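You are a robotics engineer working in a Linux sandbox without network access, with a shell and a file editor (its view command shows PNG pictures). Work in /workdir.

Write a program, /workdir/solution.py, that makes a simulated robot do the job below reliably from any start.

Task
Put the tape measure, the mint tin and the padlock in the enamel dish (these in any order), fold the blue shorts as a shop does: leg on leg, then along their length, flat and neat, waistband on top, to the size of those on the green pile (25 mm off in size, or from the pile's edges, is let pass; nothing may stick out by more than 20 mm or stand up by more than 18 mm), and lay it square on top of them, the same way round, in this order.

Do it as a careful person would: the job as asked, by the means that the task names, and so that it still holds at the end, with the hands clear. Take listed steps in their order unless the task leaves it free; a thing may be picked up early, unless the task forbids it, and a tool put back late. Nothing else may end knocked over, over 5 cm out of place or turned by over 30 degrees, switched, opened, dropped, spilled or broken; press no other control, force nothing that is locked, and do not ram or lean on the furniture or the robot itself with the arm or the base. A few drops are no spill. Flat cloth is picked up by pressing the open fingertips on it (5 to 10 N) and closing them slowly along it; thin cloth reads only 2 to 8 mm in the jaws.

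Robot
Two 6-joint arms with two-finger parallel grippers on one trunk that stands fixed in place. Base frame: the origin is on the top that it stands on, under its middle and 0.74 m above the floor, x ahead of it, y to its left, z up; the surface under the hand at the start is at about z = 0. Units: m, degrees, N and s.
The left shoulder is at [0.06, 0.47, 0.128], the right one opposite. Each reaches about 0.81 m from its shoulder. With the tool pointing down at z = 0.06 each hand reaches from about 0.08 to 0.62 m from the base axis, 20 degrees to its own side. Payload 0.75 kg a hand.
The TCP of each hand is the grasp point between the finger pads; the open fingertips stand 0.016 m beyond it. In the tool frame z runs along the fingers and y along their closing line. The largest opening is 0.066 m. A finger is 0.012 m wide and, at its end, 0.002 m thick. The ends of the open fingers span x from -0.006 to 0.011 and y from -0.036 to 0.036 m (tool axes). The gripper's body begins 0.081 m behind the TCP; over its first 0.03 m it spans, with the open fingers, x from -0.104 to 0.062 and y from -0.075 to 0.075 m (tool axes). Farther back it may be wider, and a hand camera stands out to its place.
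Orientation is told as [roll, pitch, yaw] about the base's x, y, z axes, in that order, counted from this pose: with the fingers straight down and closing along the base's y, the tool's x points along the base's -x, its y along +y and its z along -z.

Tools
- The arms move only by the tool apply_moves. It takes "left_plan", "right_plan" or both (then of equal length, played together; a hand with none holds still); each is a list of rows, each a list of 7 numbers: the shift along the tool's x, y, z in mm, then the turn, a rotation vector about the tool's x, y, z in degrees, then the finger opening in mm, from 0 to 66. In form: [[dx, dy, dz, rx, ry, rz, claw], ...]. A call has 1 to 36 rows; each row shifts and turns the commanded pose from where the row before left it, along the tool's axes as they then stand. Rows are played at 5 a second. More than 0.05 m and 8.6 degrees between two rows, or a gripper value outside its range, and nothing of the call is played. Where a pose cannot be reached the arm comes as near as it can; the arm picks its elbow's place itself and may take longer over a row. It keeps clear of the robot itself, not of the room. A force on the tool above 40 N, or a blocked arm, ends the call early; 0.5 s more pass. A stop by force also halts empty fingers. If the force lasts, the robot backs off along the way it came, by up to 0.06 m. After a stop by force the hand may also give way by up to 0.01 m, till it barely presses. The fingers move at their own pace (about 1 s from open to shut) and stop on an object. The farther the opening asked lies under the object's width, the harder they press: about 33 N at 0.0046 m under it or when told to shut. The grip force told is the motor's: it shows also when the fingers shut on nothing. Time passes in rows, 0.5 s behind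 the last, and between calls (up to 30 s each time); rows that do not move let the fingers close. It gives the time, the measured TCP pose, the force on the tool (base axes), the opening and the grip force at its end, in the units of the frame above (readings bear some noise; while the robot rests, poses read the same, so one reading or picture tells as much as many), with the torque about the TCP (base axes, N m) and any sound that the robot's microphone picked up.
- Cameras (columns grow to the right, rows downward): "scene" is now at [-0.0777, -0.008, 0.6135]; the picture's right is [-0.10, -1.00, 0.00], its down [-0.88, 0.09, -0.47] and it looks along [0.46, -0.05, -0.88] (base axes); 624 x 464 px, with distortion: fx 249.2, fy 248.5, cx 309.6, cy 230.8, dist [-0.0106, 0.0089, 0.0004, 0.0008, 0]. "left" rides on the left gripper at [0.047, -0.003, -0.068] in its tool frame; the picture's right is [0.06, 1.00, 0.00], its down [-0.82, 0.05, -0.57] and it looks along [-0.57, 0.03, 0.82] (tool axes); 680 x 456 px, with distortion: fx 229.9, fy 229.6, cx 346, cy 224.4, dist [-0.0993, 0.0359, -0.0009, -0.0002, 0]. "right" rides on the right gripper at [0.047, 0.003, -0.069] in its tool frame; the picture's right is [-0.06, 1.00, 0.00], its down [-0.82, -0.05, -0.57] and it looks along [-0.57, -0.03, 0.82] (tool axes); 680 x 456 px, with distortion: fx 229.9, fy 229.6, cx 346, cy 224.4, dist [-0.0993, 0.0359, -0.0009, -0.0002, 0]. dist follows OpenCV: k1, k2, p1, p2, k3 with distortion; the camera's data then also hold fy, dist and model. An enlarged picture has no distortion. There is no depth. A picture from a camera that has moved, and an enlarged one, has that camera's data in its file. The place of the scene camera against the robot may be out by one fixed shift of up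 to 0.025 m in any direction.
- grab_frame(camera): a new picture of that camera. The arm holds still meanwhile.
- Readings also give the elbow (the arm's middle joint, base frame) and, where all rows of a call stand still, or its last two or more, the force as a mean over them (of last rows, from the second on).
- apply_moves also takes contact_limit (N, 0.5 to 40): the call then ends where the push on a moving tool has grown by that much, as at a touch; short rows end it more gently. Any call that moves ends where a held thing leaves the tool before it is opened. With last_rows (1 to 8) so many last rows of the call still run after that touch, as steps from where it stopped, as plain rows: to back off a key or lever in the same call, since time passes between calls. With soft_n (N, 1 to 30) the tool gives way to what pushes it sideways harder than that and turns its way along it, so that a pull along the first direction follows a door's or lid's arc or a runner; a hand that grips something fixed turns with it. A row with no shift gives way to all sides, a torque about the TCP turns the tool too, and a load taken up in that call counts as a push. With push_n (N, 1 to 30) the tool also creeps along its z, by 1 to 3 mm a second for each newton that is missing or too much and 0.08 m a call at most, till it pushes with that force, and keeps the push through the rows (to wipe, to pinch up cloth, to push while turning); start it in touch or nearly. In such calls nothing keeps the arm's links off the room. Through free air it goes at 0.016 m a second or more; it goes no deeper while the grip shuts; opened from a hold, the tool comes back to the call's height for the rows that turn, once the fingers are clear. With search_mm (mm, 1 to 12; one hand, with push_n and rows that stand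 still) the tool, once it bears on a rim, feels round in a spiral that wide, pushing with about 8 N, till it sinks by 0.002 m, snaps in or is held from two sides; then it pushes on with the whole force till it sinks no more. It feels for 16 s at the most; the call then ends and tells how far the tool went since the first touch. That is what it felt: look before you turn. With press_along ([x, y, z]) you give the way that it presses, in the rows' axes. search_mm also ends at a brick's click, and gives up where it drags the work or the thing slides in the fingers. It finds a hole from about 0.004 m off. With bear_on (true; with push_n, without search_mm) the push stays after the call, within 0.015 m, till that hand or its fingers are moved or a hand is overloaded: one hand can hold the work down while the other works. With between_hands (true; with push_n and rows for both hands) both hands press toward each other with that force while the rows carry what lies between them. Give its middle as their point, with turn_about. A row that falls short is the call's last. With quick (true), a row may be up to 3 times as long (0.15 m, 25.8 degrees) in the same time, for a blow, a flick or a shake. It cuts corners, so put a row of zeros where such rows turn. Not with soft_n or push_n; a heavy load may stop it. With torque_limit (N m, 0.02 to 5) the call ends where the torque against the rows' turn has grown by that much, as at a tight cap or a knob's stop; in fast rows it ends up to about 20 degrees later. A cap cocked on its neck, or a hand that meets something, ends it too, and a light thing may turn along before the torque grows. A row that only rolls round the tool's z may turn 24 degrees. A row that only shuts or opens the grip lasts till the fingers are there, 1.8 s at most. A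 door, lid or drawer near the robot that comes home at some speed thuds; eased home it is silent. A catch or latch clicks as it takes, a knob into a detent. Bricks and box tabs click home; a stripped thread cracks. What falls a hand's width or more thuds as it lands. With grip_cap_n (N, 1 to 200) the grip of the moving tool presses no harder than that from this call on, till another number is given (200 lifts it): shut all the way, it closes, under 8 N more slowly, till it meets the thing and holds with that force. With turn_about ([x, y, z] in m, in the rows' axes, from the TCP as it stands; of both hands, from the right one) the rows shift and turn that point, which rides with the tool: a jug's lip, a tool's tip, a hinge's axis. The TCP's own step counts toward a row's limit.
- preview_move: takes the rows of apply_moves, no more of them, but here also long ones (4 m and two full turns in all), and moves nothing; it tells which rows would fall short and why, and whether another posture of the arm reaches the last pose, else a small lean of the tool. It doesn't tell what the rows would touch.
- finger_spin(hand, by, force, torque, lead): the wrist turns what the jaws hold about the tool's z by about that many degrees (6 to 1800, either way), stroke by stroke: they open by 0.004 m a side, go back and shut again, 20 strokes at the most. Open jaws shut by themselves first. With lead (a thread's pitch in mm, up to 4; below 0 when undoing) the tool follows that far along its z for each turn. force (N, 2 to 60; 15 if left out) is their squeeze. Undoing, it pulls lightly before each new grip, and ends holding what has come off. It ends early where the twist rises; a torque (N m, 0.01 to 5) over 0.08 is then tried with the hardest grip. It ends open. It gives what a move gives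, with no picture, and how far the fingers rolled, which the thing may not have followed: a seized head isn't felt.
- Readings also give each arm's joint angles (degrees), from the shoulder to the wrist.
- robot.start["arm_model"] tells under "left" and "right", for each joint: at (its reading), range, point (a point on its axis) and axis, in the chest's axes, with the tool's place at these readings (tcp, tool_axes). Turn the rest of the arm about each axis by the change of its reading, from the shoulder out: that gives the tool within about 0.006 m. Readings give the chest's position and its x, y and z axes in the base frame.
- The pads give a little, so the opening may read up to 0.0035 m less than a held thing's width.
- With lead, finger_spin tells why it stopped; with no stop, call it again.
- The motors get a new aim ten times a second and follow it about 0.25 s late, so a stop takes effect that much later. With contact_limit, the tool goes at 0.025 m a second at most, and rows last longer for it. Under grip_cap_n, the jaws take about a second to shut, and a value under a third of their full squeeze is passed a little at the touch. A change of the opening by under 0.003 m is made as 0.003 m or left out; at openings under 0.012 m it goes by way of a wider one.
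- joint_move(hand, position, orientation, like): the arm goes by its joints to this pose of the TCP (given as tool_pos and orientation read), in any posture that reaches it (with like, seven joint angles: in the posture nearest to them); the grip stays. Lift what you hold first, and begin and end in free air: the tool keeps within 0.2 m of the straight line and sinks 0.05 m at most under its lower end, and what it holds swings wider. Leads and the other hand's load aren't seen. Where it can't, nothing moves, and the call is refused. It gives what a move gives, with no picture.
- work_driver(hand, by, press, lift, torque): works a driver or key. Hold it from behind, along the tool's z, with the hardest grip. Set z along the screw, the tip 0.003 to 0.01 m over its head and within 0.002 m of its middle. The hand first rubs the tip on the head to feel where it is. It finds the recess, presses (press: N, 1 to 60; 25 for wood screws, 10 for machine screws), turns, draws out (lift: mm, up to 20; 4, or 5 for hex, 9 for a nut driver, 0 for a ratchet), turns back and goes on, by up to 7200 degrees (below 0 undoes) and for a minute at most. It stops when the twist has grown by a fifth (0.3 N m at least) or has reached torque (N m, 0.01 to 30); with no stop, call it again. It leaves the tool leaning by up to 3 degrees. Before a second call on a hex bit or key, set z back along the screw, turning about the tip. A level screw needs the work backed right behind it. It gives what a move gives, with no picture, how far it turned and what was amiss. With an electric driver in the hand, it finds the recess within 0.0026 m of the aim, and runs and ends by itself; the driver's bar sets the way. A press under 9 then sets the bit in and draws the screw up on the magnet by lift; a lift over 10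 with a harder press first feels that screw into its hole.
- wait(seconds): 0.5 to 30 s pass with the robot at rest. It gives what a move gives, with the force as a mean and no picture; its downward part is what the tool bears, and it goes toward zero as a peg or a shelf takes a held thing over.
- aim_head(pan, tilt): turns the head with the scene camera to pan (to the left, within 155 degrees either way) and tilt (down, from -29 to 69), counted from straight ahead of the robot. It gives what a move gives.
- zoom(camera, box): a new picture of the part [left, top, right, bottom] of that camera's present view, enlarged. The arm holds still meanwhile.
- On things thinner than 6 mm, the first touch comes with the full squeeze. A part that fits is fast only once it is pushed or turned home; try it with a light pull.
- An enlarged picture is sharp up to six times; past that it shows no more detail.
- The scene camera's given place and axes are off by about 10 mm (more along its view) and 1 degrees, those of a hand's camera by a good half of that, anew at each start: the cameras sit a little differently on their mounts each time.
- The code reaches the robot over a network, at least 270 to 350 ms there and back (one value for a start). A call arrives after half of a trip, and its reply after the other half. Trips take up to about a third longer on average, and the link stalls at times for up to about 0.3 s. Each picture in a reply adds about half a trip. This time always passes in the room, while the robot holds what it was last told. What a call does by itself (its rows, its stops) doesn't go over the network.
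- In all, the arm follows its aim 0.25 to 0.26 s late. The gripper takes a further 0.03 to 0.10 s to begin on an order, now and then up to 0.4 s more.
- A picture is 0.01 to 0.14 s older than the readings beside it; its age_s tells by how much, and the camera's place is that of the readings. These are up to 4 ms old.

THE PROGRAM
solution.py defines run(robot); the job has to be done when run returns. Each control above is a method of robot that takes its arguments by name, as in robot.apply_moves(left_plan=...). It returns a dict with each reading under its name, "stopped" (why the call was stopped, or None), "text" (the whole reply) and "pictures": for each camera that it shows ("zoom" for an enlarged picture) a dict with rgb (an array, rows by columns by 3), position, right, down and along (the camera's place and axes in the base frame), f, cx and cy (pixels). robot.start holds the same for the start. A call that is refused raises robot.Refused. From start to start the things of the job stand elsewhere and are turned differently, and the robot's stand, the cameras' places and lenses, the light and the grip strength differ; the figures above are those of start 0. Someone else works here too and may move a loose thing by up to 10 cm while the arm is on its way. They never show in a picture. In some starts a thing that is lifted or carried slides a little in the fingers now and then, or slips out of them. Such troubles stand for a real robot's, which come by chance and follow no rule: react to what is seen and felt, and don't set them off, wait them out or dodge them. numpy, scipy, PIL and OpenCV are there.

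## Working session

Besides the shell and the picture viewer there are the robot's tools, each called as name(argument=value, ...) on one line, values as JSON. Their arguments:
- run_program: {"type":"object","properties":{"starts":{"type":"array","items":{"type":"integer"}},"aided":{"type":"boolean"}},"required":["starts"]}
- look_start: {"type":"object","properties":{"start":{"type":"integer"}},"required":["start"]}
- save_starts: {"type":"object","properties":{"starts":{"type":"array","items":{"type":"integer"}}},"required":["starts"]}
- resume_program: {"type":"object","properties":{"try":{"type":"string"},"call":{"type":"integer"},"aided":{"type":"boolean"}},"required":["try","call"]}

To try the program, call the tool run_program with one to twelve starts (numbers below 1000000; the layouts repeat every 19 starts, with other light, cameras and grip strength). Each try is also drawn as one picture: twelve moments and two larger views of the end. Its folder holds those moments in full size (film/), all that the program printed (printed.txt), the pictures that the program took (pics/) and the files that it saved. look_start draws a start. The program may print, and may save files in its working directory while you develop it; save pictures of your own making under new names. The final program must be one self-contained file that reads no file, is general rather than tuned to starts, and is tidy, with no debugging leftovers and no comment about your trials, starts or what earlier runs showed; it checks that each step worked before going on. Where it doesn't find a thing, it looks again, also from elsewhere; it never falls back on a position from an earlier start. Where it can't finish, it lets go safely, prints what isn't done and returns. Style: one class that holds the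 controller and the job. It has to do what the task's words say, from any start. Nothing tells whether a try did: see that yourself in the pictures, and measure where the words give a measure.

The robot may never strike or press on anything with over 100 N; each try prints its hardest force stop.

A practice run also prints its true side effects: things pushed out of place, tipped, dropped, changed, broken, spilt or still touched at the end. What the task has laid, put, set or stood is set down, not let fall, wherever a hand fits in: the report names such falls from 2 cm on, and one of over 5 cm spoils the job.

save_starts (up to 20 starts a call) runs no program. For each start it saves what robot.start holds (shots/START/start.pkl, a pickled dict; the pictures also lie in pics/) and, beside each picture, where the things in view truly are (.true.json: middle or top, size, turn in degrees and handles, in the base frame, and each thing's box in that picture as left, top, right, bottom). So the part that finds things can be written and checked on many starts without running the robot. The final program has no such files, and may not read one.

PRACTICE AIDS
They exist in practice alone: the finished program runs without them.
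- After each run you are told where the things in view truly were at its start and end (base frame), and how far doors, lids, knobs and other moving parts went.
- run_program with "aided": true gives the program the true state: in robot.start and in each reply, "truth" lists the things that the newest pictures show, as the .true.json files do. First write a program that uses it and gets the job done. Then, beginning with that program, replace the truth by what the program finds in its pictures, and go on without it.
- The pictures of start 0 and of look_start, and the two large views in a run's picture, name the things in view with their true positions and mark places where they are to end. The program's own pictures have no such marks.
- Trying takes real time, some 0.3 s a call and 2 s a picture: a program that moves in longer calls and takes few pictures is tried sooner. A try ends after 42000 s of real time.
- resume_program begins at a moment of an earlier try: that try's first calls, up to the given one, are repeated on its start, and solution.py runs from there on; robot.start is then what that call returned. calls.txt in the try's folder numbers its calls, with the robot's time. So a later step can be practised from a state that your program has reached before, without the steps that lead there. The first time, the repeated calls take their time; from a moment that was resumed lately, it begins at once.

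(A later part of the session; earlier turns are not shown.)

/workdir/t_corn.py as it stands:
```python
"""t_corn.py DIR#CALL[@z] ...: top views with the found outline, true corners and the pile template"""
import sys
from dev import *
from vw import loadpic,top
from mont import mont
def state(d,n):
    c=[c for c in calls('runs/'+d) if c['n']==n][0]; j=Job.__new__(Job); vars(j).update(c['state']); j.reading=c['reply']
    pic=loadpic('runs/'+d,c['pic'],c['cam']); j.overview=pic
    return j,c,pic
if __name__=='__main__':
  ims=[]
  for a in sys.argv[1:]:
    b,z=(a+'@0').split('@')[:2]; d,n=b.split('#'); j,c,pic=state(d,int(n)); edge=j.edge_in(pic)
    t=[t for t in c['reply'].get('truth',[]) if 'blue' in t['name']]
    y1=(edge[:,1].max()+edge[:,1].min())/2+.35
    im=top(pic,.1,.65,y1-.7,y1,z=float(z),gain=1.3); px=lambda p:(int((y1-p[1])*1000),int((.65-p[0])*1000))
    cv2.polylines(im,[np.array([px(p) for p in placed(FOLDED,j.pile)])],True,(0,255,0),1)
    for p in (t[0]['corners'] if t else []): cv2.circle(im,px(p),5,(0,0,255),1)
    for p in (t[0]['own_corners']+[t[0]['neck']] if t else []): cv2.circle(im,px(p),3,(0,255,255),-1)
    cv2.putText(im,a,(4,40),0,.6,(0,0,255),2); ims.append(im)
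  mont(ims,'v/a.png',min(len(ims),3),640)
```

```bash
cd /workdir && sed -n 381,750p src/40_cloth.py
```

```text
        return times if gap < 0.22 else 0

    def wide_grips(self, edge, band):
        """Grips far apart: on the legs if the waistband shows, else on the far tip and a fresh end, or across."""
        spots, deep = edge[::3], inward(edge, 8)[::3]
        inside = spots + deep * (0.03 + 0.016 * np.maximum(-deep[:, :1], 0))
        apart = distance(spots[:, None], spots)
        if band:
            bonus = distance(spots[:, None], np.linspace(*band)).min(1)
            merit = apart + 1.2 * (bonus[:, None] + bonus) - 0.25 * (apart < 0.29)
        elif self.last_hold:
            merit = apart + 4 * spots[:, :1] - 0.3 * np.array([self.times_held(p) > 1 for p in inside])
        else:
            merit = (spots @ heading(75))[:, None] + spots @ heading(-75)
        reached = np.array([any(self.can_pinch(h, p) for h in HANDS) and depth_in(edge, p) > 0.018 for p in inside])
        pairs = sorted(np.argwhere(reached[:, None] & reached & (apart > 0.17)), key=lambda pair: -merit[tuple(pair)])
        return next(filter(None, (self.share_out(inside[pair]) for pair in pairs)), None)

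    def shake_out(self, edge):
        """Lift the shorts by their top layer with one hand, so that folds fall open, and lay them in the middle."""
        spots = [(h, p) for h in HANDS for depth in (0.03, 0.07) for p in (edge + depth * inward(edge, 8))[::4]
                 if self.can_pinch(h, p)]
        if not spots:
            raise Unfinished("the blue shorts are out of reach")
        merit = [3 * depth_in(edge, point) - distance(point, SHOULDER[hand][:2]) / 4 for hand, point in spots]
        hand, point = spots[np.argmax(merit + self.chance.uniform(0, 0.08, len(spots)))]
        self.take({hand: Grip(point, self.outward(hand, point))}, edge, thickness=0.012)
        self.carry(self.holding_at({hand: (at(point, 0.3), self.yaw(hand))}))
        self.let_go()

    def choose_hold(self, edge, nearly_flat):
        """The best hold that the shorts offer, and its grips."""
        across = self.last_hold == "across"
        if nearly_flat or across or self.last_hold == "waist":
            band = [edge[np.argmax(edge @ heading((ACROSS if across else 180) + turn))] for turn in (-31, 31)]
        else:
            band = area(edge) > 0.27 * area(FLAT) and self.find_waistband(edge)
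        if nearly_flat or across or band and (band[1] - band[0])[1] > 0.26:
            grips = self.end_grips(band)
        else:
            pleated = self.last_hold == "legs" and area(edge) > 0.55 * area(FLAT)
            grips = (pleated or not band and self.last_hold == "any") and self.corner_grips(edge)
        if grips:
            return "waist", grips
        return "legs" if band else "any", self.patience > 0 and self.wide_grips(edge, band)

    def spread(self, edge, nearly_flat, turn_over):
        """One round of taking a better hold, letting the shorts hang out and laying them down.

        A hold by both legs leaves the waistband flat at the far side, and a hold by its ends lays all flat.
        """
        hold, grips = self.choose_hold(edge, nearly_flat)
        if not grips or self.patience < -3:
            return self.shake_out(edge)
        times = {h: 1 + self.times_held(grips[h].point) for h in HANDS}
        self.last_hold, self.laid, self.patience = None, [], self.patience - 1
        self.take(grips, edge, pitch=self.lean_apart([grip.point for grip in grips.values()]),
                  thickness=0.004 if hold == "waist" else 0.010)
        drop = self.hang()
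        if not (hold == "waist" and 0.27 < self.span() < 0.41 and drop > 0.42):
            self.lay_out(drop)
            self.laid = [(self.tip(h)[:2], times[h]) for h in HANDS]
        elif turn_over:
            self.lay_across()
            hold = "across"
        else:
            self.lay_flat()
        self.park(*HANDS)
        self.last_hold = hold

    # ---- Folding and stacking ----

    @staticmethod
    def sides_at(edge, place, along):
        """How far to the right and to the left the cloth reaches, this far from the waist."""
        own = within(edge, place)
        across = own[abs(own[:, 0] - along) < 0.008, 1]
        if not len(across):
            raise Setback("the shorts do not lie as expected")
        return across.min(), across.max()

    def side_points(self, edge, place, along):
        """The points of the right and the left edge, this far from the waist."""
        return placed([(along, across) for across in self.sides_at(edge, place, along)], place)

    def seam_ends(self, edge, yaw, side):
        """Where the hands take one side of the shorts: at the waistband, and a little above the hem."""
        waist, hem = (edge[np.argmax(edge @ heading(yaw + side * way))] for way in (150, 50))
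        own = within(edge, (hem, yaw))
        above = abs(own[:, 0] + ABOVE_HEM) < 0.008
        if not above.any():
            raise Setback("the shorts do not lie as expected")
        return {"left": waist + BELOW_WAIST * heading(yaw), "right": edge[above][np.argmax(side * own[above, 1])]}

    def fold_legs(self, edge, place, ends):
        """Lift the right half, draw the shorts to the right by it, and lay it over onto the left half."""
        self.take({h: self.edge_grip(h, ends[h], place[1] + 90, 0.021, 0, least)
                   for h, least in zip(HANDS, (WAISTBAND, HEM))}, edge)
        held = {h: within(self.felt_tip(h)[:2], place) for h in HANDS}
        aside, span = (np.array([WAIST_AT, self.side_lane()]), -12), max(self.span(), SEAM_SPAN) + 0.012

        def taut(tips):
            # A slack seam would flop over and end up folded back.
            return tips | {"right": tips["left"] + span * unit(tips["right"] - tips["left"])}

        def leg(tips, lean=0, pitch=0):
            tips = taut(tips)
            return {"left": (*self.reaching("left", tips["left"], tool_axes(0, pitch, 180), lean), None),
                    "right": (*self.reaching("right", tips["right"], tool_axes(0)), None)}

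        def raised(spot, out, up, pitch=0):
            return leg({h: at(placed((along, 0), spot) + (0, out * across), -up * across)
                        for h, (along, across) in held.items()}, pitch=pitch)

        def short_of(back, up):
            return leg({h: goals[h] + held[h][1] * np.array([0, back, -up]) for h in HANDS}, 40)

        # The pitch takes the left wrist out of the view of the other end of the waistband.
        self.carry(raised(place, 0.9, 0.4), raised(place, 0.6, 0.95, 5), raised(aside, 0.38, 1.0, 14), speed=0.16)
        edge = self.survey(whole=True)
        goals = self.seam_ends(edge[edge[:, 0] < self.far_edge + 0.04], 0, 1)
        if any(distance(goals[h], aside[0] + turned(held[h] * (1, -1), -3)) > 0.12 for h in HANDS):
            raise Setback("the left half does not lie as expected")
        inset = {h: held[h][1] - within(ends[h], place)[1] - 0.010 for h in HANDS}
        goals = taut({h: at(goals[h] - (0, inset[h]), z) for h, z in zip(HANDS, (0.014, 0.022))})
        self.carry(short_of(0.9, 0.8), short_of(0.3, 0.3), short_of(0.04, 0.08), speed=0.16)
        self.release(goals, {"left": 95, "right": 85})
        self.park(*HANDS)

    def dab(self, tip, yaw, roll, openings, force):
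        """Press the left fingertips on the stacked shorts; if they open meanwhile, the inner one stays in its place."""
        point, axes = self.level_pinch("left", tip, yaw, roll=roll)
        self.move(*self.leaving(["left"]), {"left": (point + 0.06 * UP, axes, openings[0])},
                  {"left": (point, None, None), "speed": 0.14})
        opened = point + np.ptp(openings) / 2000 * axes[:, 1], None, openings[1]
        self.move({"left": (None, None, None), "rows": 2}, {"left": opened, "rows": 5},
                  push_n=force, press_along=(-UP @ axes).tolist())
        self.aim["left"] = self.pose("left")[0], axes

    def smooth(self):
        """Turn out the side seam on top of the pile, and press the fold flat."""
        out = self.pile[1] + 100
        for spot in placed(HIP, self.pile):
            self.dab(at(spot - 0.045 * heading(out), PILE_TOP + 0.014), out - 90, -5, (0, 66), 3)
        for spot in placed(CREASE, self.pile):
            self.dab(at(spot, PILE_TOP + 0.020), self.pile[1], 0, (30, 30), 8)
        self.park("left")

    def push_pile(self, push):
        """Slide the pile with both fingertips against the side of its lowest pair; False if they cannot get there."""
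        def behind(part, gap, z):
            place = pushed(self.pile, push, part)
            axes = self.pitched(place[1] + push.square + 180, -22)
            tip = at(placed(push.spot - gap * heading(push.square), place), z)
            return {"left": (tip - TIP * axes[:, 2], axes, 66), "speed": 0.1}

        for gap in (0.025, 0.05):
            down = self.move(behind(0, gap + 0.01, 0.12) | {"speed": 0.24}, behind(0, gap, 0.008))
            if down and self.felt_tip("left")[2] < 0.019:
                parts = np.linspace(0, 1, 2 + int(push.length / 0.06))
                done = self.move(*[behind(part, 0, 0.012) for part in parts], behind(1, 0.035, 0.03))
                self.pile = pushed(self.pile, push, 1 if done else 0.5)
                self.park("left")
                return True
        self.park("left")
        return False

    def trespass(self, place):
        """How far the pile would reach over the table's edges, onto the left arm's foot or into the shorts' lane."""
        x, y = placed(FOLDED, place).T
        return np.max([0 * x, x - self.far_edge, y - 0.77, np.minimum(0.18 - x, y - 0.35), 0.145 - y])

    def plan_push(self, goal, tolerance):
        """The first of the one or two pushes that bring the pile nearest to a place."""
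        lengths = np.arange(0.015, 0.32, 0.012)
        pushes = [Push(spot, square, skew, length) for first, last, square in PILE_SIDES
                  for spot, skew, length in product(np.linspace(first, last, 9), (-6, 0, 6), lengths)]
        after, before = [pushed(self.pile, push) for push in pushes], [pushed(goal, push, -1) for push in pushes]
        reached = np.array([centred(place) for place in after]) / tolerance
        direct = distance(reached, centred(goal) / tolerance)
        gap, second = cKDTree([centred(place) / tolerance for place in before]).query(reached)
        risk = np.array([6 * push.length ** 2 for push in pushes])
        cost = risk + np.minimum(direct, gap + 0.5 + risk[second])
        return pushes[np.argmin(cost + [100 * self.trespass(place) for place in after])]

    def slide_pile(self, goal, tolerance):
        """Push the pile until it lies near enough to a place."""
        for pushes in range(12):
            self.find_pile()
            if mismatch(self.pile, goal, tolerance) < min(1.1 + 0.15 * pushes, 1.7):
                return
            self.push_pile(self.plan_push(goal, tolerance))
        raise Unfinished("the pile could not be slid to its place")

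    def side_lane(self):
        """How far to the right the shorts can lie beside the dish."""
        xs, ys = np.arange(0.1, 0.6, 0.01), np.arange(-0.19, 0, 0.005)
        return next((y for y in ys if max(self.inset((x, y), self.dish) for x in xs) < -0.05), 0)

    def folding_pose(self, hand, tip, yaw):
        """The pose that takes a hand's end of the fold to a point, leaned inward as far as its wrist allows."""
        tip = tip + UP * max(self.aim[hand][0][2] - self.pose(hand)[0][2] - 0.004, 0)
        poses = [self.reaching(hand, tip, tool_axes(yaw, lean, yaw - 90 * SIDE[hand]))
                 for lean in range(FOLD_LEAN[hand], -1, -5)]
        return min(poses, key=lambda pose: self.strain(hand, *pose))

    def fold_across(self, edge, place):
        """Lift the shorts by the line of the second fold, so that they hang doubled, and lay them on the pile."""
        waist, hip = (self.side_points(edge, place, along)[0] for along in (0.04, 0.23))
        place = waist, bearing(hip - waist)
        own = within(edge, place)
        place = placed((np.median(own[(own[:, 0] < 0.03) & (abs(own[:, 1] - 0.09) < 0.06), 0]), 0), place), place[1]
        # A slant of the fold swings the hem's corner in or out, to the pile's width.
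        slant = np.clip(0.3 * (0.320 - within(edge, place)[:, 1].max()), -0.005, 0.006)
        along = {h: FOLD_AT + SIDE[h] * slant for h in HANDS}
        right, left = self.side_points(edge, place, along["right"])[0], self.side_points(edge, place, along["left"])[1]
        depth = np.clip(distance(left, right) - 0.25, 0.030, 0.045)
        self.take({"left": self.edge_grip("left", left, place[1] - 90, depth, 0, BOTH_LEGS),
                   "right": self.edge_grip("right", right, place[1] + 90, 0.022, 0)}, edge, thickness=0.005)
        held = {h: np.array([along[h], within(self.felt_tip(h)[:2], place)[1]]) for h in HANDS}

        def tips(spot, short, z):
            return {h: at(placed(held[h] - (short, 0), spot), z) for h in HANDS}

        def leg(spot, short, z):
            return {h: (*self.folding_pose(h, tip, spot[1]), None) for h, tip in tips(spot, short, z).items()}

        shift = np.array([0.0, 0.008])
        for leeway in (1.0, 1.15, 1.3, np.inf):
            self.carry(leg(place, 0.02, 0.15), leg(place, 0.09, 0.33), speed=0.18)
            place = placed(shift, self.pile), self.pile[1]
            for route in LANDING:
                self.carry(*[leg(place, short, PILE_TOP + z) for short, z in route], speed=0.15)
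            self.settle(tips(place, -0.005, PILE_TOP + 0.020))
            near, right, _, left = self.overhang()
            if not leeway < max(abs(near) / 0.014, abs(right - left) / 0.016, abs(right + left) / 0.021) < 4:
                break
            shift = np.clip(shift + (0.5 * near, 0.4 * (right - left)), -0.035, 0.035)
        ends = tips(place, -0.005, PILE_TOP + 0.020)
        ends["right"] += 0.009 * UP
        self.stroke_out(ends, {h: place[1] + 90 * SIDE[h] for h in HANDS})
        self.park(*HANDS)

    def overhang(self):
        """How far the shorts reach beyond the pile's near, right, far and left edge."""
        pic = self.look(at(placed(PILE_MIDDLE, self.pile), PILE_TOP), 0.23, 0.25)
        shapes = outlines(colour_mask(pic["rgb"], "blue"))
        if not shapes:
            raise Setback("the shorts are not on the pile")
        low, high = (within(on_plane(pic, shapes[0], PILE_TOP + z), self.pile) for z in (0.006, 0.016))
        return np.r_[-low.min(0), high.max(0) - FOLDED.max(0)]

    def skyline(self, pic):
        """The top of the shorts over the pile's foot, in a level picture of the pile's right side."""
        side = placed(np.outer(np.arange(-0.09, 0.37, 0.004), (1, 0)), self.pile)
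        heights = np.arange(-0.05, 0.13, 0.0005)
        pixels = project(pic, [at(point, z) for point in side for z in heights]).reshape(len(side), -1, 2)
        rgb = cv2.remap(pic["rgb"], np.float32(pixels), None, cv2.INTER_LINEAR, borderMode=cv2.BORDER_REPLICATE)
        shapes = outlines(colour_mask(rgb, "pale blue"))
        if not shapes or area(shapes[0]) < 500:
            raise Setback("the shorts do not show on the pile")
        level, along = shapes[0].T
        stretch = np.arange(*np.percentile(along, (20, 70)).astype(int))
        feet = np.argmax(ndimage.median_filter(rgb[stretch].mean(2), (9, 1)) < 0.45, axis=1)
        return np.max(heights[level] - np.polyval(np.polyfit(stretch, heights[feet], 1), along))

    def stack_height(self):
        """How high the shorts reach on the pile, seen by the right hand's camera from that same height."""
        tip, axes = at(placed((PILE_MIDDLE[0], -0.32), self.pile), 0.018), self.pitched(self.pile[1] + 90, 27)
        point = tip - TIP * axes[:, 2]
        self.move({"right": (at(point, 0.12), axes, 66)}, {"right": (point, None, None)})
        self.settle({"right": tip})
        window = [at(placed((along, 0), self.pile), z) for along in (-0.10, 0.38) for z in (-0.07, 0.17)]
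        pic = self.enlarged("right", self.frame("right"), window)
        self.park("right")
        return self.skyline(pic)

    def lies_square(self, leeway=0.0):
        """Whether the shorts keep to the pile's edges and size."""
        over = self.overhang()
        return over.max() < 0.020 + leeway and abs(np.r_[over, over[:2] + over[2:]]).max() < 0.025 + leeway

    def stack(self):
        """Fold the shorts, which should lie leg on leg, onto the pile, and make sure that they are neat."""
        edge = self.survey()
        place, misfit = fit_shape(edge, LEG_ON_LEG)
        if misfit > 0.045:
            self.last_hold, self.patience = None, 0
            raise Setback("they do not lie leg on leg")
        # The pile stays near the x of its home, and leaves room for a finger beside the shorts.
        least = min(centred(self.home)[0] - 0.18, 0.22), self.side_points(edge, place, FOLD_AT)[1, 1] + 0.095
        self.slide_pile((np.maximum(PILE_AT_HAND[0], least), PILE_AT_HAND[1]), (0.04, 0.014, 9))
        edge = self.survey()
        self.patience = 0
        self.fold_across(edge, fit_shape(edge, LEG_ON_LEG)[0])
        for _ in range(2):
            self.smooth()
            if not self.lies_square():
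                raise Setback("they do not lie square on the pile")
            excess = self.stack_height() - NEAT_TOP
            if excess < self.allowance:
                if excess > 0:
                    print(f"The shorts still seem to stand {1000 * excess:.0f} mm too high.")
                return
        self.allowance = 2 * self.allowance + 0.002
        raise Setback("they do not lie flat on the pile")

    def advance(self):
        """Look at the shorts and do the next thing that they need; True once they lie neatly on the pile."""
        if self.last_hold == "side":
            self.stack()
            return True
        self.find_pile()
        cleared = (placed(FOLDED, self.pile)[:, 1].min() > PILE_ASIDE[0][1] - 0.045
                   or self.push_pile(self.plan_push(PILE_ASIDE, (0.08, 0.02, 12))))
        edge = self.survey()
        place, misfit = fit_shape(edge, FLAT)
        nearly_flat = area(edge) > 0.84 * area(FLAT) and misfit < 0.11
        front = self.front_sign(edge, place) if nearly_flat else np.inf
        ends = misfit < 0.035 and front > self.front_mark and self.seam_ends(edge, place[1], -1)
        if not cleared or self.setbacks > 2:
            self.setbacks = 0
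            self.shake_out(edge)
        elif ends and self.past_post("left", ends["left"]):
            self.last_hold = "side"
            self.fold_legs(edge, place, ends)
        else:
            self.spread(edge, nearly_flat, turn_over=front <= self.front_mark)
            if self.last_hold == "across":
                self.front_mark = 0.95 * front
        return False

    def stack_shorts(self):
        """Work on the shorts until they lie neatly on the pile, and slide the pile back to where it stood."""
        self.find_pile()
        self.home = self.pile
        try:
            for _ in range(ROUNDS):
                try:
                    if self.advance():
                        return
                    self.setbacks = 0
                except Setback as setback:
                    print(f"Looking at the shorts again: {setback}.")
                    self.setbacks += 1
                    self.let_go()
            raise Unfinished("the shorts did not come out neat")
        finally:
            self.let_go()
            self.slide_pile(self.home, (0.024, 0.024, 13))

    def check_pile(self):
        if not self.lies_square(leeway=0.008):
            raise Unfinished("the shorts have shifted on the pile")

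    def run(self):
        steps = {"the things put in the dish": self.fill_dish, "the shorts folded and on the pile": self.stack_shorts,
                 "the last look at the pile": self.check_pile, "the last look at the dish": self.check_dish}
        try:
            self.calibrate()
            for name, step in list(steps.items()):
                step()
                del steps[name]
        except (Unfinished, Setback, self.robot.Refused) as problem:
            self.let_go()
            print(f"Not done: {', '.join(steps)} ({problem}).")
```

```bash
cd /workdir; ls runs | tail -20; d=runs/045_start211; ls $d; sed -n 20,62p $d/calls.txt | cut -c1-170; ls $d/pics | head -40
```

```text
044_start203
044_start204
044_start205
044_start206
044_start207
044_start208
044_start209
044_start210
045_start211
045_start212
045_start213
045_start214
045_start215
045_start216
045_start217
045_start218
045_start219
045_start220
045_start221
045_start222
calls.txt
film
film.png
pics
printed.txt
solution.py
20 26.3 s zoom
21 26.9 s zoom
22 27.4 s zoom
23 27.9 s zoom
24 32.6 s apply_moves
25 33.7 s apply_moves
26 34.1 s grab_frame
27 35.9 s apply_moves
28 38.4 s apply_moves
29 43.5 s apply_moves
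30 44.5 s apply_moves
31 46.2 s apply_moves
32 47.7 s apply_moves
33 49.2 s apply_moves
34 51.4 s joint_move
35 51.7 s zoom
36 52.2 s zoom
37 52.8 s zoom
38 53.4 s zoom
39 54.0 s zoom
40 57.7 s apply_moves
41 58.8 s apply_moves
42 59.2 s grab_frame
43 61.0 s apply_moves
44 63.1 s apply_moves
45 66.5 s apply_moves
46 68.3 s apply_moves
47 69.6 s apply_moves
48 71.5 s joint_move
49 72.0 s zoom
50 72.5 s zoom
51 73.1 s zoom
52 73.6 s zoom
53 74.2 s zoom
54 77.4 s apply_moves
55 78.5 s apply_moves
56 78.8 s grab_frame
57 80.7 s apply_moves
58 83.0 s apply_moves
59 87.7 s apply_moves
60 88.7 s apply_moves
61 90.4 s apply_moves
62 92.0 s apply_moves
000_left.json
000_left.png
000_right.json
000_right.png
000_scene.json
000_scene.png
002_scene.json
002_scene.png
004_zoom.json
004_zoom.png
005_zoom.json
005_zoom.png
008_zoom.json
008_zoom.png
009_zoom.json
009_zoom.png
011_zoom.json
011_zoom.png
012_zoom.json
012_zoom.png
015_zoom.json
015_zoom.png
016_zoom.json
016_zoom.png
021_scene.json
021_scene.png
022_zoom.json
022_zoom.png
023_zoom.json
023_zoom.png
024_zoom.json
024_zoom.png
025_zoom.json
025_zoom.png
026_zoom.json
026_zoom.png
030_right.json
030_right.png
042_zoom.json
042_zoom.png
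```

```bash
cd /workdir && cat dev.py; cat sol044.py | head -90; cat ed.py; cat build.sh; cat brief.sh
```

```text
"""dev wrapper: logs calls, truth and method results"""
import sys, time, pickle, numpy as np, functools, traceback, os
np.set_printoptions(precision=4,suppress=True,linewidth=220,legacy='1.25')
from job import *
class Spy:
    def __init__(s,robot):
        s._r=robot; s.Refused=robot.Refused; s.start=robot.start; s.t0=time.time(); s.n=0; s.truth={}; s.f=open('calls.pkl','wb'); s.job=None; s.t=0
        s._truth(s.start)
    def _truth(s,r):
        for t in r.get('truth',[]):
            if t['name']!='folded green shorts' or t['centre'][2]>.016: s.truth[t['name']]=t
    def __getattr__(s,name):
        def call(**kw):
            r=getattr(s._r,name)(**kw); s.n+=1; s._truth(r); s.t=r.get('time',s.t)
            pics=sorted(p for p in os.listdir('pics') if p.endswith('png')) if r['pictures'] else []
            pickle.dump(dict(n=s.n,name=name,kw=kw,reply={k:v for k,v in r.items() if k!='pictures'},aim=dict(s.job.aim),state={k:v for k,v in vars(s.job).items() if k not in("robot","reading","overview")},pic=pics[-1] if pics else None,cam=s.job.camera_error),s.f); s.f.flush()
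            who=[f.name for f in traceback.extract_stack() if f.filename.endswith(('job.py','solution.py')) and f.name not in('move','play','step','look','frame','enlarged')][-1]
            if name=='apply_moves':
                for h in HANDS:
                    if h+'_plan' in kw:
                        p=np.array(r[h+'_tool_pos'])
                        log(f"#{s.n} {r['time']:.1f}|{time.time()-s.t0:.0f} {who} {h[0]} p={np.round(p,3)} e={np.round((p-s.job.aim[h][0])*1000)} F={r[h+'_contact_force']} w={r[h+'_grip_width']*1000:.1f}",r['stopped'] or '')
            elif pics:
                t=s.truth.get('blue shorts'); s.pic=pics[-1]
                log(f"#{s.n} {who} {pics[-1]}",(t['own_corners'],t['neck'],t['lies_open'],t['top_z']) if t and t['top_z']!=.089 else '')
            return r
        return call
LOG=None
def log(*a):
    global LOG
    LOG=LOG or open('log.txt','w'); print(*a,file=LOG,flush=True)
def trace(cls,*names):
    for n in names:
        def w(f,n=n):
            @functools.wraps(f)
            def g(self,*a,**k):
                r=f(self,*a,**k); log('  >',n,[x for x in a if isinstance(x,str)],str(r)[:300].replace('\n',' ')); return r
            return g
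        setattr(cls,n,w(getattr(cls,n)))
def make(cls,robot):
    spy=Spy(robot); j=cls(spy); spy.job=j; j.start_no=int(os.getcwd().split('start')[-1].split('_')[0]); return j
def calls(d):
    out=[]
    with open(d+'/calls.pkl','rb') as f:
        while True:
            try: out.append(pickle.load(f))
            except EOFError: return out
def resume(cls,robot,d,n):
    j=make(cls,robot); j.robot.n=n; c=[c for c in calls('/workdir/runs/'+d) if c['n']==n][0]
    vars(j).update(c['state'])
    if c['name']=='joint_move': h=c['kw']['hand']; j.aim[h]=j.rest_pose(h)
    j.overview=j.frame('scene'); return j
import sys; sys.path.insert(0,'/workdir')
from dev import *
import job
class Stop(Exception): pass
class Dev(Job):
    cap=5200
    def overhang(s):
        o=super().overhang(); log('== overhang','held' if s.holds('left') else 'free',o); return o
    def fold_across(s,e,p):
        log('== strip',p,round(fit_shape(e,LEG_ON_LEG)[1],3),'pile',s.pile); super().fold_across(e,p)
    def dab(s,tip,*a):
        s.frame('scene'); log('== dab top before',s.robot.truth['blue shorts']['top_z'] if s.robot.truth else None,within(tip[:2],s.pile)); super().dab(tip,*a)
    def stack_height(s):
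        h=super().stack_height(); log('== height %.4f'%h); return h
    def stack(s):
        super().stack(); log('== accepted True')
    def survey(s,whole=False):
        e=super().survey(whole)
        if not whole: log('  area %.2f flat %.3f strip %.3f'%(area(e)/area(FLAT),fit_shape(e,FLAT)[1],fit_shape(e,LEG_ON_LEG)[1]))
        return e
    def spread(s,*a,**k):
        if time.time()-s.robot.t0>s.cap: raise Stop('time')
        super().spread(*a,**k); log('  hold',s.last_hold,[t for _,t in s.laid])
    def shake_out(s,e):
        if time.time()-s.robot.t0>s.cap: raise Stop('time')
        log('  hold SHAKE'); super().shake_out(e)
    def hang(s):
        d=super().hang(); log('  span %.3f drop %.2f'%(s.span(),d)); return d
    def let_go(s):
        if sys.exc_info()[1]: log('  setback',sys.exc_info()[1])
        super().let_go()
trace(Dev,'find_waistband','wide_grips','end_grips','corner_grips','seam_ends','plan_push','side_lane','front_sign','push_pile')
def run(robot,cls=Dev):
    j=make(cls,robot)
    try:
        try: j.run()
        except Stop as e: log('STOP',e); print('STOP',e); j.check_dish()
    except Exception: log(traceback.format_exc()); print(traceback.format_exc()[-300:])
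def sub(f,*pairs):
    s=open(f).read()
    for a,b in zip(pairs[::2],pairs[1::2]):
        assert s.count(a)==1,(s.count(a),a)
        s=s.replace(a,b)
    open(f,'w').write(s)
def between(f,a,b,new):
    s=open(f).read(); i=s.index(a); k=s.index(b,i+1) if b else len(s)
    open(f,'w').write(s[:i]+new+s[k:])
cd /workdir; cat src/*.py > job.py; python3 -c "import job"
for d in runs/$1_*; do echo "== ${d##*start} $(grep variant $d/log.txt) $(grep -oE '^#[0-9]+ [0-9.]+\|[0-9]+' $d/log.txt | tail -1)"; awk '/^#[0-9]+ survey .*zoom/{n=$1} /^  area/{printf "| %s a%s f%s ",n,$2,$4} /^  span/{printf "s%s d%s ",$2,$4} /^  hold/{printf "%s ",$2} /^  setback/{printf "!%s-%s ",$3,$4} /> front_sign/{printf "front%.3f ",$4} /^== accepted/{printf " ACC %s ",$3} /> slide_pile/{printf "pile%.3f ",$4} /== overhang/{sub(/== overhang/,""); printf "%s",$0}' $d/log.txt | sed 's/0\././g'; echo; done
```

```bash
cd /workdir && ls runs/045_start211/pics/*.png | sed -n 20,45p | xargs -n1 basename | tr '\n' ' '; cat mont.py; cat t_dish.py | head -40
```

```text
042_zoom.png 043_zoom.png 044_zoom.png 045_zoom.png 046_zoom.png 050_right.png 059_zoom.png 060_zoom.png 061_zoom.png 062_zoom.png 064_zoom.png 067_right.png 079_zoom.png 080_zoom.png 081_zoom.png 082_zoom.png 083_zoom.png 090_scene.png 091_zoom.png 103_scene.png 109_zoom.png 110_scene.png 111_zoom.png 112_zoom.png 113_zoom.png 114_zoom.png import sys,cv2,numpy as np
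def mont(files,out,cols=3,w=624):
    ims=[]
    for f in files:
        im=cv2.imread(f) if isinstance(f,str) else f
        s=w/im.shape[1]
        im=cv2.resize(im,(w,int(im.shape[0]*s)),interpolation=cv2.INTER_AREA if s<1 else cv2.INTER_CUBIC)
        if isinstance(f,str): cv2.putText(im,'/'.join(f.replace('/pics','').split('/')[-2:])[:-4],(4,14),0,0.45,(0,0,255),1)
        ims.append(im)
    h=max(i.shape[0] for i in ims)
    ims=[cv2.copyMakeBorder(i,0,h-i.shape[0],0,0,0) for i in ims]
    while len(ims)%cols: ims.append(ims[0]*0)
    cv2.imwrite(out,np.vstack([np.hstack(ims[i:i+cols]) for i in range(0,len(ims),cols)]))
if __name__=='__main__':
    mont(sys.argv[4:],sys.argv[1],int(sys.argv[2]),int(sys.argv[3]))
from dev import *
import glob
for d in sorted(sum([glob.glob(f'runs/{a}_*') for a in sys.argv[1:]],[])):
    last=None; out=[]
    for c in calls(d):
        T=[t for t in c['reply'].get('truth',[]) if t['name']=='enamel dish']
        if T and c['state'].get('pile') is not None:
            t=T[0]; p=np.r_[[v for k,v in t.items() if k in('centre','top','middle')][0][:2],t['yaw']]
            if last is not None and (distance(p[:2],last[:2])>.003 or abs(wrap(p[2]-last[2],180))>2): out.append((c['n'],(p-last).round(3).tolist()))
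            last=p
    if out or last is None: print(d,last,out)
```

```bash
cd /workdir && p=runs/045_start211/pics; python3 mont.py v/a.png 3 480 $p/044_zoom.png $p/046_zoom.png $p/061_zoom.png $p/081_zoom.png $p/050_right.png $(ls $p/*zoom.png | tail -1)
```

```text
(no output)
```

View /workdir/v/a.png

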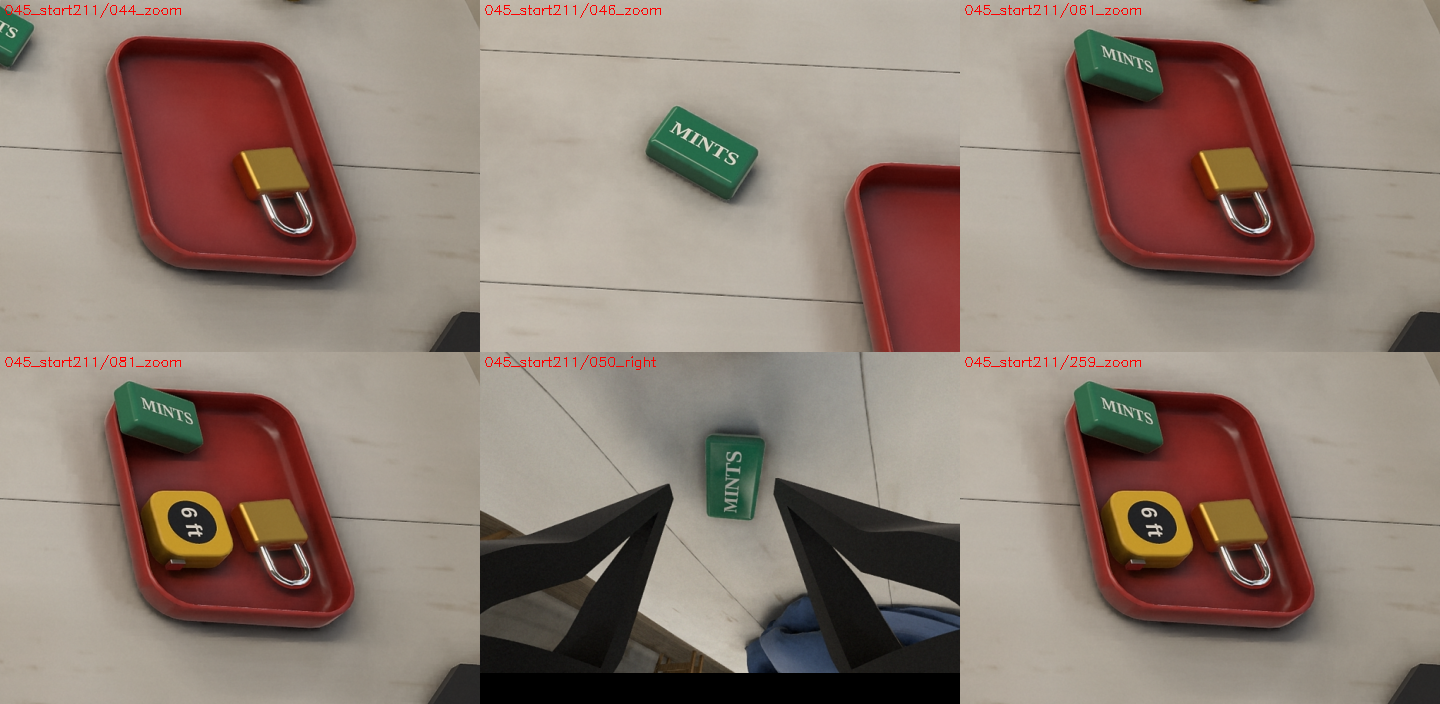

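```bash
cd /workdir && export OMP_NUM_THREADS=1; cat t_un.py | head -40; cat t_skew.py; python3 t_skew.py 041 044 2>&1 | cut -c1-200
```

```text
"""t_un.py RUN: measures of an unaided run from endsRUN.txt and the program's own pictures"""
import sys,glob,json,re
from job import *
from mont import mont
from t_h2 import show
from vw import J0
run=sys.argv[1]; ims=[]; tops=[]
def load(j,f,scene):
    raw={k:(np.array(v) if isinstance(v,list) else v) for k,v in json.load(open(f[:-4]+'.json')).items()}; raw['rgb']=cv2.imread(f)[...,::-1].copy(); return j.balanced(j.picture(raw,scene))
for line in open(f'ends{run}.txt'):
    s,*v=line.split(); v=np.array(v,float); pts=v[:15].reshape(5,3); g=v[15:18]
    P=(g[:2]-turned((.139,.1585),g[2]-90),g[2]-90); own=(1000*within(pts[:,:2],P)).round().astype(int)
    fs=sorted(glob.glob(f'runs/{run}_start{s}/pics/*.png'),key=lambda f:int(f.split('/')[-1].split('_')[0])); k=max(i for i,f in enumerate(fs) if f.endswith('right.png'))
    j=J0(np.zeros(6)); pic=load(j,fs[k+1],False); fr=load(j,fs[k],False); yaw=bearing(-fr['axes'][0])+3
    j.pile=(pic['position'][:2]+turned((-.133,.352),yaw),yaw); im,u=show(j,pic); h=j.skyline(pic)
    print(s,'hems',own[:2].tolist(),'waist',own[2:4].tolist(),'neck',own[4].tolist(),'z',(1000*pts[:,2]).astype(int).tolist(),'side view ~%.4f u %.2f'%(h,u))
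    cv2.putText(im,f'{s} ~{h:.4f}',(4,20),0,.7,(0,0,255),2); ims.append(im)
mont(ims,'v/a.png',4,480)
import sys,glob,re
from t_corn import *
from vw import J0
for d in sorted(sum([glob.glob(f'runs/{a}_*') for a in sys.argv[1:]],[])):
    L=open(d+'/log.txt').read(); C={c['n']:c for c in calls(d)}; out=[]
    for m in re.finditer(r'#(\d+) overhang.*\n== overhang (\w+)',L):
        c=C[int(m[1])]; j=J0(c['cam']); vars(j).update(c['state']); pic=loadpic(d,c['pic'],c['cam'])
        sh=outlines(colour_mask(pic['rgb'],'blue'))[0]; low,high=(within(on_plane(pic,sh,PILE_TOP+z),j.pile) for z in (.006,.016))
        r=[-low[abs(low[:,0]-u)<.02,1].min() for u in (.045,.20)]
        n=[-low[abs(low[:,1]-v)<.015,0].min() for v in (.05,.15)]
        b=[t for t in c['reply']['truth'] if 'blue' in t['name']][0]; g=max([t for t in c['reply']['truth'] if 'green' in t['name']],key=lambda t:t['centre'][2])
        P=(np.array(g['centre'][:2])-turned((.139,.1585),g['yaw']-90),g['yaw']-90); tl=within(np.array(b['corners']+b['own_corners'])[:,:2],P)[:,1].max()-.317
        out.append(f"{m[2][0]} R{1000*r[0]:+.0f},{1000*r[1]:+.0f} ({np.degrees((r[1]-r[0])/.155):+.0f}) N{1000*n[0]:+.0f},{1000*n[1]:+.0f} L{1000*(high[:,1].max()-.315):+.0f}/{1000*tl:+.0f}")
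    if out: print(d[14:],' | '.join(out))
188 h R-4,-11 (-2) N-9,-6 L-13/-14 | f R-3,-7 (-1) N-9,-7 L-13/-14 | f R-4,-7 (-1) N-9,-7 L-13/-14
190 h R-5,-12 (-2) N+3,+5 L+4/+11 | f R-5,-11 (-2) N+3,+5 L-2/+11 | f R-6,-11 (-2) N+5,+5 L-2/+12
191 h R+3,-12 (-6) N-5,+3 L-10/+1 | f R+3,-7 (-4) N-4,+3 L-10/+1 | f R-2,-7 (-2) N-4,+3 L-10/+1
192 h R-22,-18 (+1) N+5,-6 L+17/+17 | h R+1,+0 (-0) N-0,-16 L+1/-4 | f R+3,+2 (-0) N-0,-17 L+1/-3 | f R+2,+1 (-0) N-0,-16 L+1/-3
193 h R+7,-14 (-7) N-5,-2 L-10/-16 | h R-4,-14 (-3) N-9,-11 L-12/-12 | f R-6,-12 (-2) N-15,-16 L-15/-11 | f R-7,-12 (-2) N-15,-15 L-16/-11
194 h R-12,-16 (-1) N-9,-8 L-0/-1 | f R-12,-13 (-1) N-9,-8 L-0/-1 | f R-15,-17 (-1) N-9,-8 L-3/-6
195 h R+5,-10 (-5) N-12,-10 L-11/-12 | f R+5,-6 (-4) N-12,-10 L-12/-9 | f R+4,-7 (-4) N-12,-10 L-12/-9
198 h R-7,-4 (+1) N-2,-8 L-14/-4 | f R-7,-0 (+2) N-2,-7 L-22/-5 | f R-10,-2 (+3) N-1,-7 L-22/-5
199 h R+4,-2 (-2) N-10,-12 L-13/-8 | h R-0,-8 (-3) N-14,-13 L-7/+0 | f R+1,+4 (+1) N-16,-18 L-11/-1 | f R-0,+3 (+1) N-16,-18 L-11/-1
200 h R-11,-2 (+3) N+12,+16 L-11/-4 | h R-13,-4 (+3) N+1,+4 L-16/-12 | f R-16,-2 (+5) N+1,+4 L-16/-12
202 h R-12,-17 (-2) N-3,-7 L+2/-5 | f R-12,-12 (+0) N-3,-8 L+2/-4
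203 h R-22,-21 (+0) N+11,+11 L+3/+12 | h R-13,-14 (-1) N+8,+7 L-9/-6 | f R-10,-2 (+3) N+8,+4 L-12/-6
204 h R+5,-9 (-5) N-1,+0 L-20/-23 | h R-7,-12 (-2) N-9,-11 L-13/-16 | f R-6,-8 (-1) N-8,-11 L-13/-15
205 h R-10,-17 (-2) N-3,-2 L+0/-7 | f R-13,-13 (+0) N-4,-3 L-1/-5
206 h R-8,-8 (-0) N-5,-6 L-11/-8 | f R-9,-6 (+1) N-5,-7 L-13/-8
208 h R+9,-6 (-5) N-9,+8 L-9/-7 | h R+5,-12 (-6) N-9,+4 L-8/-3 | f R+2,-8 (-4) N-8,+3 L-7/-2
209 h R-5,-8 (-1) N-13,-2 L+12/+10 | h R-0,-5 (-2) N-13,-4 L+7/+4 | f R+3,+2 (-0) N-14,-5 L+5/+4
210 h R-5,-13 (-3) N-1,+1 L+7/+12 | f R-6,-8 (-1) N-1,+1 L+4/+11
```

```bash
cd /workdir && export OMP_NUM_THREADS=1; cat t_end.py; python3 t_end.py 041 044 2>&1 | cut -c1-220; cat ends045.txt | head -3; python3 t_un.py 045 | cut -c1-200
```

```text
"""t_end.py RUN: true measures at the last picture of the pile"""
import sys,glob,re
from dev import *
for d in sorted(sum([glob.glob(f'runs/{a}_*') for a in sys.argv[1:]],[])):
    if '== accepted True' not in open(d+'/log.txt').read(): continue
    C=calls(d); G=lambda c:[t for t in c['reply'].get('truth',[]) if 'green' in t['name']]; B=lambda c:[t for t in c['reply'].get('truth',[]) if 'blue' in t['name']]
    c=[c for c in C if G(c) and B(c)][-1]; b=B(c)[0]; g=max(G(c),key=lambda t:t['centre'][2]); g0=max(G([c for c in C if len(G(c))==2][0]),key=lambda t:t['centre'][2])
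    P=(np.array(g['centre'][:2])-turned((.139,.1585),g['yaw']-90),g['yaw']-90); f=lambda p:(1000*within(np.array(p)[...,:2],P)).round().astype(int).tolist()
    lo=np.array(f(b['corners']+b['own_corners']))
    print(d[14:],c['n'],'top',b['top_z'],'box',lo.min(0),lo.max(0)-(278,317),'own',f(b['own_corners']),'z',[round(1000*p[2]) for p in b['own_corners']],'neck',f(b['neck']),'pile off',round(1000*distance(g['centre'][:2],g0['centre'][:2])),round(g['yaw']-g0['yaw']))
print({k:v for k,v in b.items()}); print(g)
188 193 top 0.066 box [3 3] [ -2 -14] own [[92, 303], [61, 273], [13, 162], [3, 188]] z [33, 41, 42, 57] neck [7, 7] pile off 6 0
190 198 top 0.064 box [-12   6] [13 13] own [[131, 320], [109, 316], [-4, 186], [-4, 191]] z [26, 33, 47, 57] neck [-12, 19] pile off 12 -6
191 208 top 0.065 box [-4  3] [-9  1] own [[89, 286], [102, 306], [-4, 192], [3, 173]] z [33, 34, 42, 59] neck [10, 11] pile off 16 -4
192 239 top 0.065 box [-10  -1] [ 3 -3] own [[97, 314], [107, 314], [38, 123], [10, 187]] z [33, 55, 46, 55] neck [-6, 13] pile off 11 -6
193 200 top 0.067 box [12  7] [ -1 -12] own [[82, 305], [70, 293], [19, 175], [15, 182]] z [33, 39, 42, 63] neck [15, 9] pile off 12 -3
194 177 top 0.075 box [ 5 14] [ 2 -5] own [[105, 312], [75, 303], [16, 200], [5, 194]] z [33, 30, 41, 58] neck [8, 31] pile off 11 2
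195 202 top 0.066 box [15  2] [ 5 -9] own [[76, 280], [89, 308], [18, 168], [23, 194]] z [33, 52, 48, 48] neck [13, 8] pile off 5 -4
198 191 top 0.066 box [-13  -5] [-3 -4] own [[92, 292], [84, 299], [17, 193], [7, 189]] z [33, 35, 46, 57] neck [-9, 39] pile off 26 -9
200 314 top 0.064 box [0 5] [ 15 -11] own [[129, 292], [123, 295], [30, 194], [0, 157]] z [51, 38, 37, 31] neck [28, 31] pile off 18 -3
202 319 top 0.067 box [1 7] [ 5 -3] own [[91, 314], [84, 302], [14, 189], [14, 202]] z [36, 54, 40, 50] neck [1, 16] pile off 7 -4
204 226 top 0.067 box [9 6] [ -4 -16] own [[85, 290], [70, 301], [15, 193], [9, 174]] z [33, 44, 39, 56] neck [9, 22] pile off 7 -3
205 206 top 0.066 box [ 3 11] [ 3 -6] own [[102, 299], [78, 310], [12, 189], [18, 202]] z [33, 41, 41, 60] neck [3, 17] pile off 2 -1
206 241 top 0.062 box [-5 -4] [-8 -9] own [[86, 287], [78, 303], [6, 196], [14, 195]] z [33, 53, 49, 54] neck [-5, 19] pile off 23 -6
208 230 top 0.064 box [ 2 -1] [ 3 -2] own [[113, 277], [124, 315], [2, 166], [14, 176]] z [33, 37, 42, 64] neck [9, -1] pile off 6 -2
209 264 top 0.068 box [ 4 -3] [12  4] own [[102, 296], [99, 321], [8, 189], [18, 186]] z [33, 41, 42, 54] neck [7, 14] pile off 15 -7
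210 218 top 0.064 box [-1 11] [-4 12] own [[108, 290], [103, 329], [-1, 177], [10, 191]] z [33, 36, 53, 62] neck [-1, 16] pile off 8 -10
{'name': 'blue shorts', 'centre': [0.372, 0.446, 0.041], 'corners': [[0.234, 0.299, 0.044], [0.505, 0.332, 0.051], [0.468, 0.609, 0.042], [0.294, 0.624, 0.036]], 'top_z': 0.064, 'own_corners': [[0.304, 0.586, 0.033], [0.
{'name': 'folded green shorts', 'centre': [0.353, 0.46, 0.024], 'size': [0.317, 0.278, 0.016], 'yaw': 98.0, 'tilt': 0, 'foot_top_z': [0.016, 0.032]}
211 .275 .558 .033 .267 .599 .03 .234 .487 .038 .234 .464 .063 .246 .302 .034 .359 .446 101 .366 .449 101
212 .286 .676 .044 .272 .656 .046 .208 .547 .05 .212 .547 .054 .227 .371 .038 .347 .535 97 .343 .54 102
213 .369 .668 .034 .382 .682 .057 .27 .603 .038 .287 .603 .042 .24 .426 .047 .397 .554 81 .397 .554 81
211 hems [[78, 284], [78, 326]] waist [[24, 223], [20, 200]] neck [1, 39] z [33, 30, 38, 63, 34] side view ~0.0595 u 0.23
212 hems [[96, 306], [79, 288]] waist [[2, 187], [6, 187]] neck [0, 10] z [44, 46, 50, 54, 38] side view ~0.0565 u 0.16
213 hems [[94, 267], [104, 283]] waist [[6, 187], [23, 190]] neck [4, 8] z [34, 57, 38, 42, 47] side view ~0.0591 u 0.10
214 hems [[122, 323], [121, 327]] waist [[-3, 187], [6, 188]] neck [14, 6] z [18, 41, 39, 54, 44] side view ~0.0552 u 0.17
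215 hems [[75, 304], [68, 304]] waist [[9, 173], [1, 161]] neck [15, 7] z [33, 47, 44, 70, 35] side view ~0.0605 u 0.03
216 hems [[106, 298], [89, 319]] waist [[-10, 173], [7, 175]] neck [0, -6] z [33, 43, 44, 67, 44] side view ~0.0594 u 0.07
217 hems [[141, 277], [94, 305]] waist [[12, 184], [16, 178]] neck [1, 9] z [34, 46, 41, 61, 37] side view ~0.0560 u 0.13
218 hems [[120, 305], [102, 294]] waist [[7, 187], [16, 200]] neck [-1, 21] z [40, 41, 41, 45, 37] side view ~0.0573 u 0.21
219 hems [[106, 306], [97, 328]] waist [[-13, 180], [3, 183]] neck [-1, 2] z [41, 46, 35, 59, 53] side view ~0.0557 u 0.21
220 hems [[112, 303], [82, 311]] waist [[16, 164], [45, 177]] neck [3, 8] z [33, 41, 39, 43, 50] side view ~0.0601 u 0.12
221 hems [[90, 298], [113, 337]] waist [[20, 163], [16, 185]] neck [9, 12] z [33, 12, 37, 53, 41] side view ~0.0551 u 0.20
222 hems [[71, 284], [73, 321]] waist [[24, 195], [26, 192]] neck [8, 24] z [33, 32, 39, 60, 35] side view ~0.0579 u 0.23
```

```bash
cd /workdir && cat runs/045_start215/printed.txt; awk '{print $4,$5,$6,$7}' runs/045_start215/calls.txt | sort | uniq -c; for s in 211 212 213 214 215 216 217 218 219 220 221 222; do echo $s $(tail -1 runs/045_start$s/calls.txt) $(cat runs/045_start$s/printed.txt | cut -c30- | tr '\n' ' '); done; grep -l "force" runs/04[14]_*/log.txt | head; grep -hE "^#.*(force|blocked|Force)" runs/04[14]_*/log.txt | cut -c1-220 | head
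```

```text
Looking at the shorts again: stopped in row 5 (right hand): the force on the tool passed its limit at 52 N (the readings are from after the stop); the commanded pose is now the measured one.
      1 aim_head   
    201 apply_moves   
     36 grab_frame   
     43 joint_move   
    105 zoom   
211 224 427.1 s zoom
212 344 689.5 s zoom the cloth slipped. the cloth slipped.
213 705 1543.0 s zoom they do not lie square on the pile. they do not lie leg on leg. stopped in row 12 (right hand): the held thing left the tool; the commanded pose is now the measured one. they do not lie square on the pile. they do not lie leg on leg.
214 393 807.3 s zoom the fingers caught too little cloth. the cloth slipped. they do not lie leg on leg. the cloth slipped.
215 386 795.6 s zoom stopped in row 5 (right hand): the force on the tool passed its limit at 52 N (the readings are from after the stop); the commanded pose is now the measured one.
216 208 398.5 s zoom
217 198 370.6 s zoom
218 271 551.4 s zoom the cloth slipped. the cloth slipped.
219 449 889.1 s zoom they do not lie square on the pile. they do not lie leg on leg. the fingers caught too little cloth.
220 260 517.5 s zoom
221 220 413.4 s zoom
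222 205 381.8 s zoom
```

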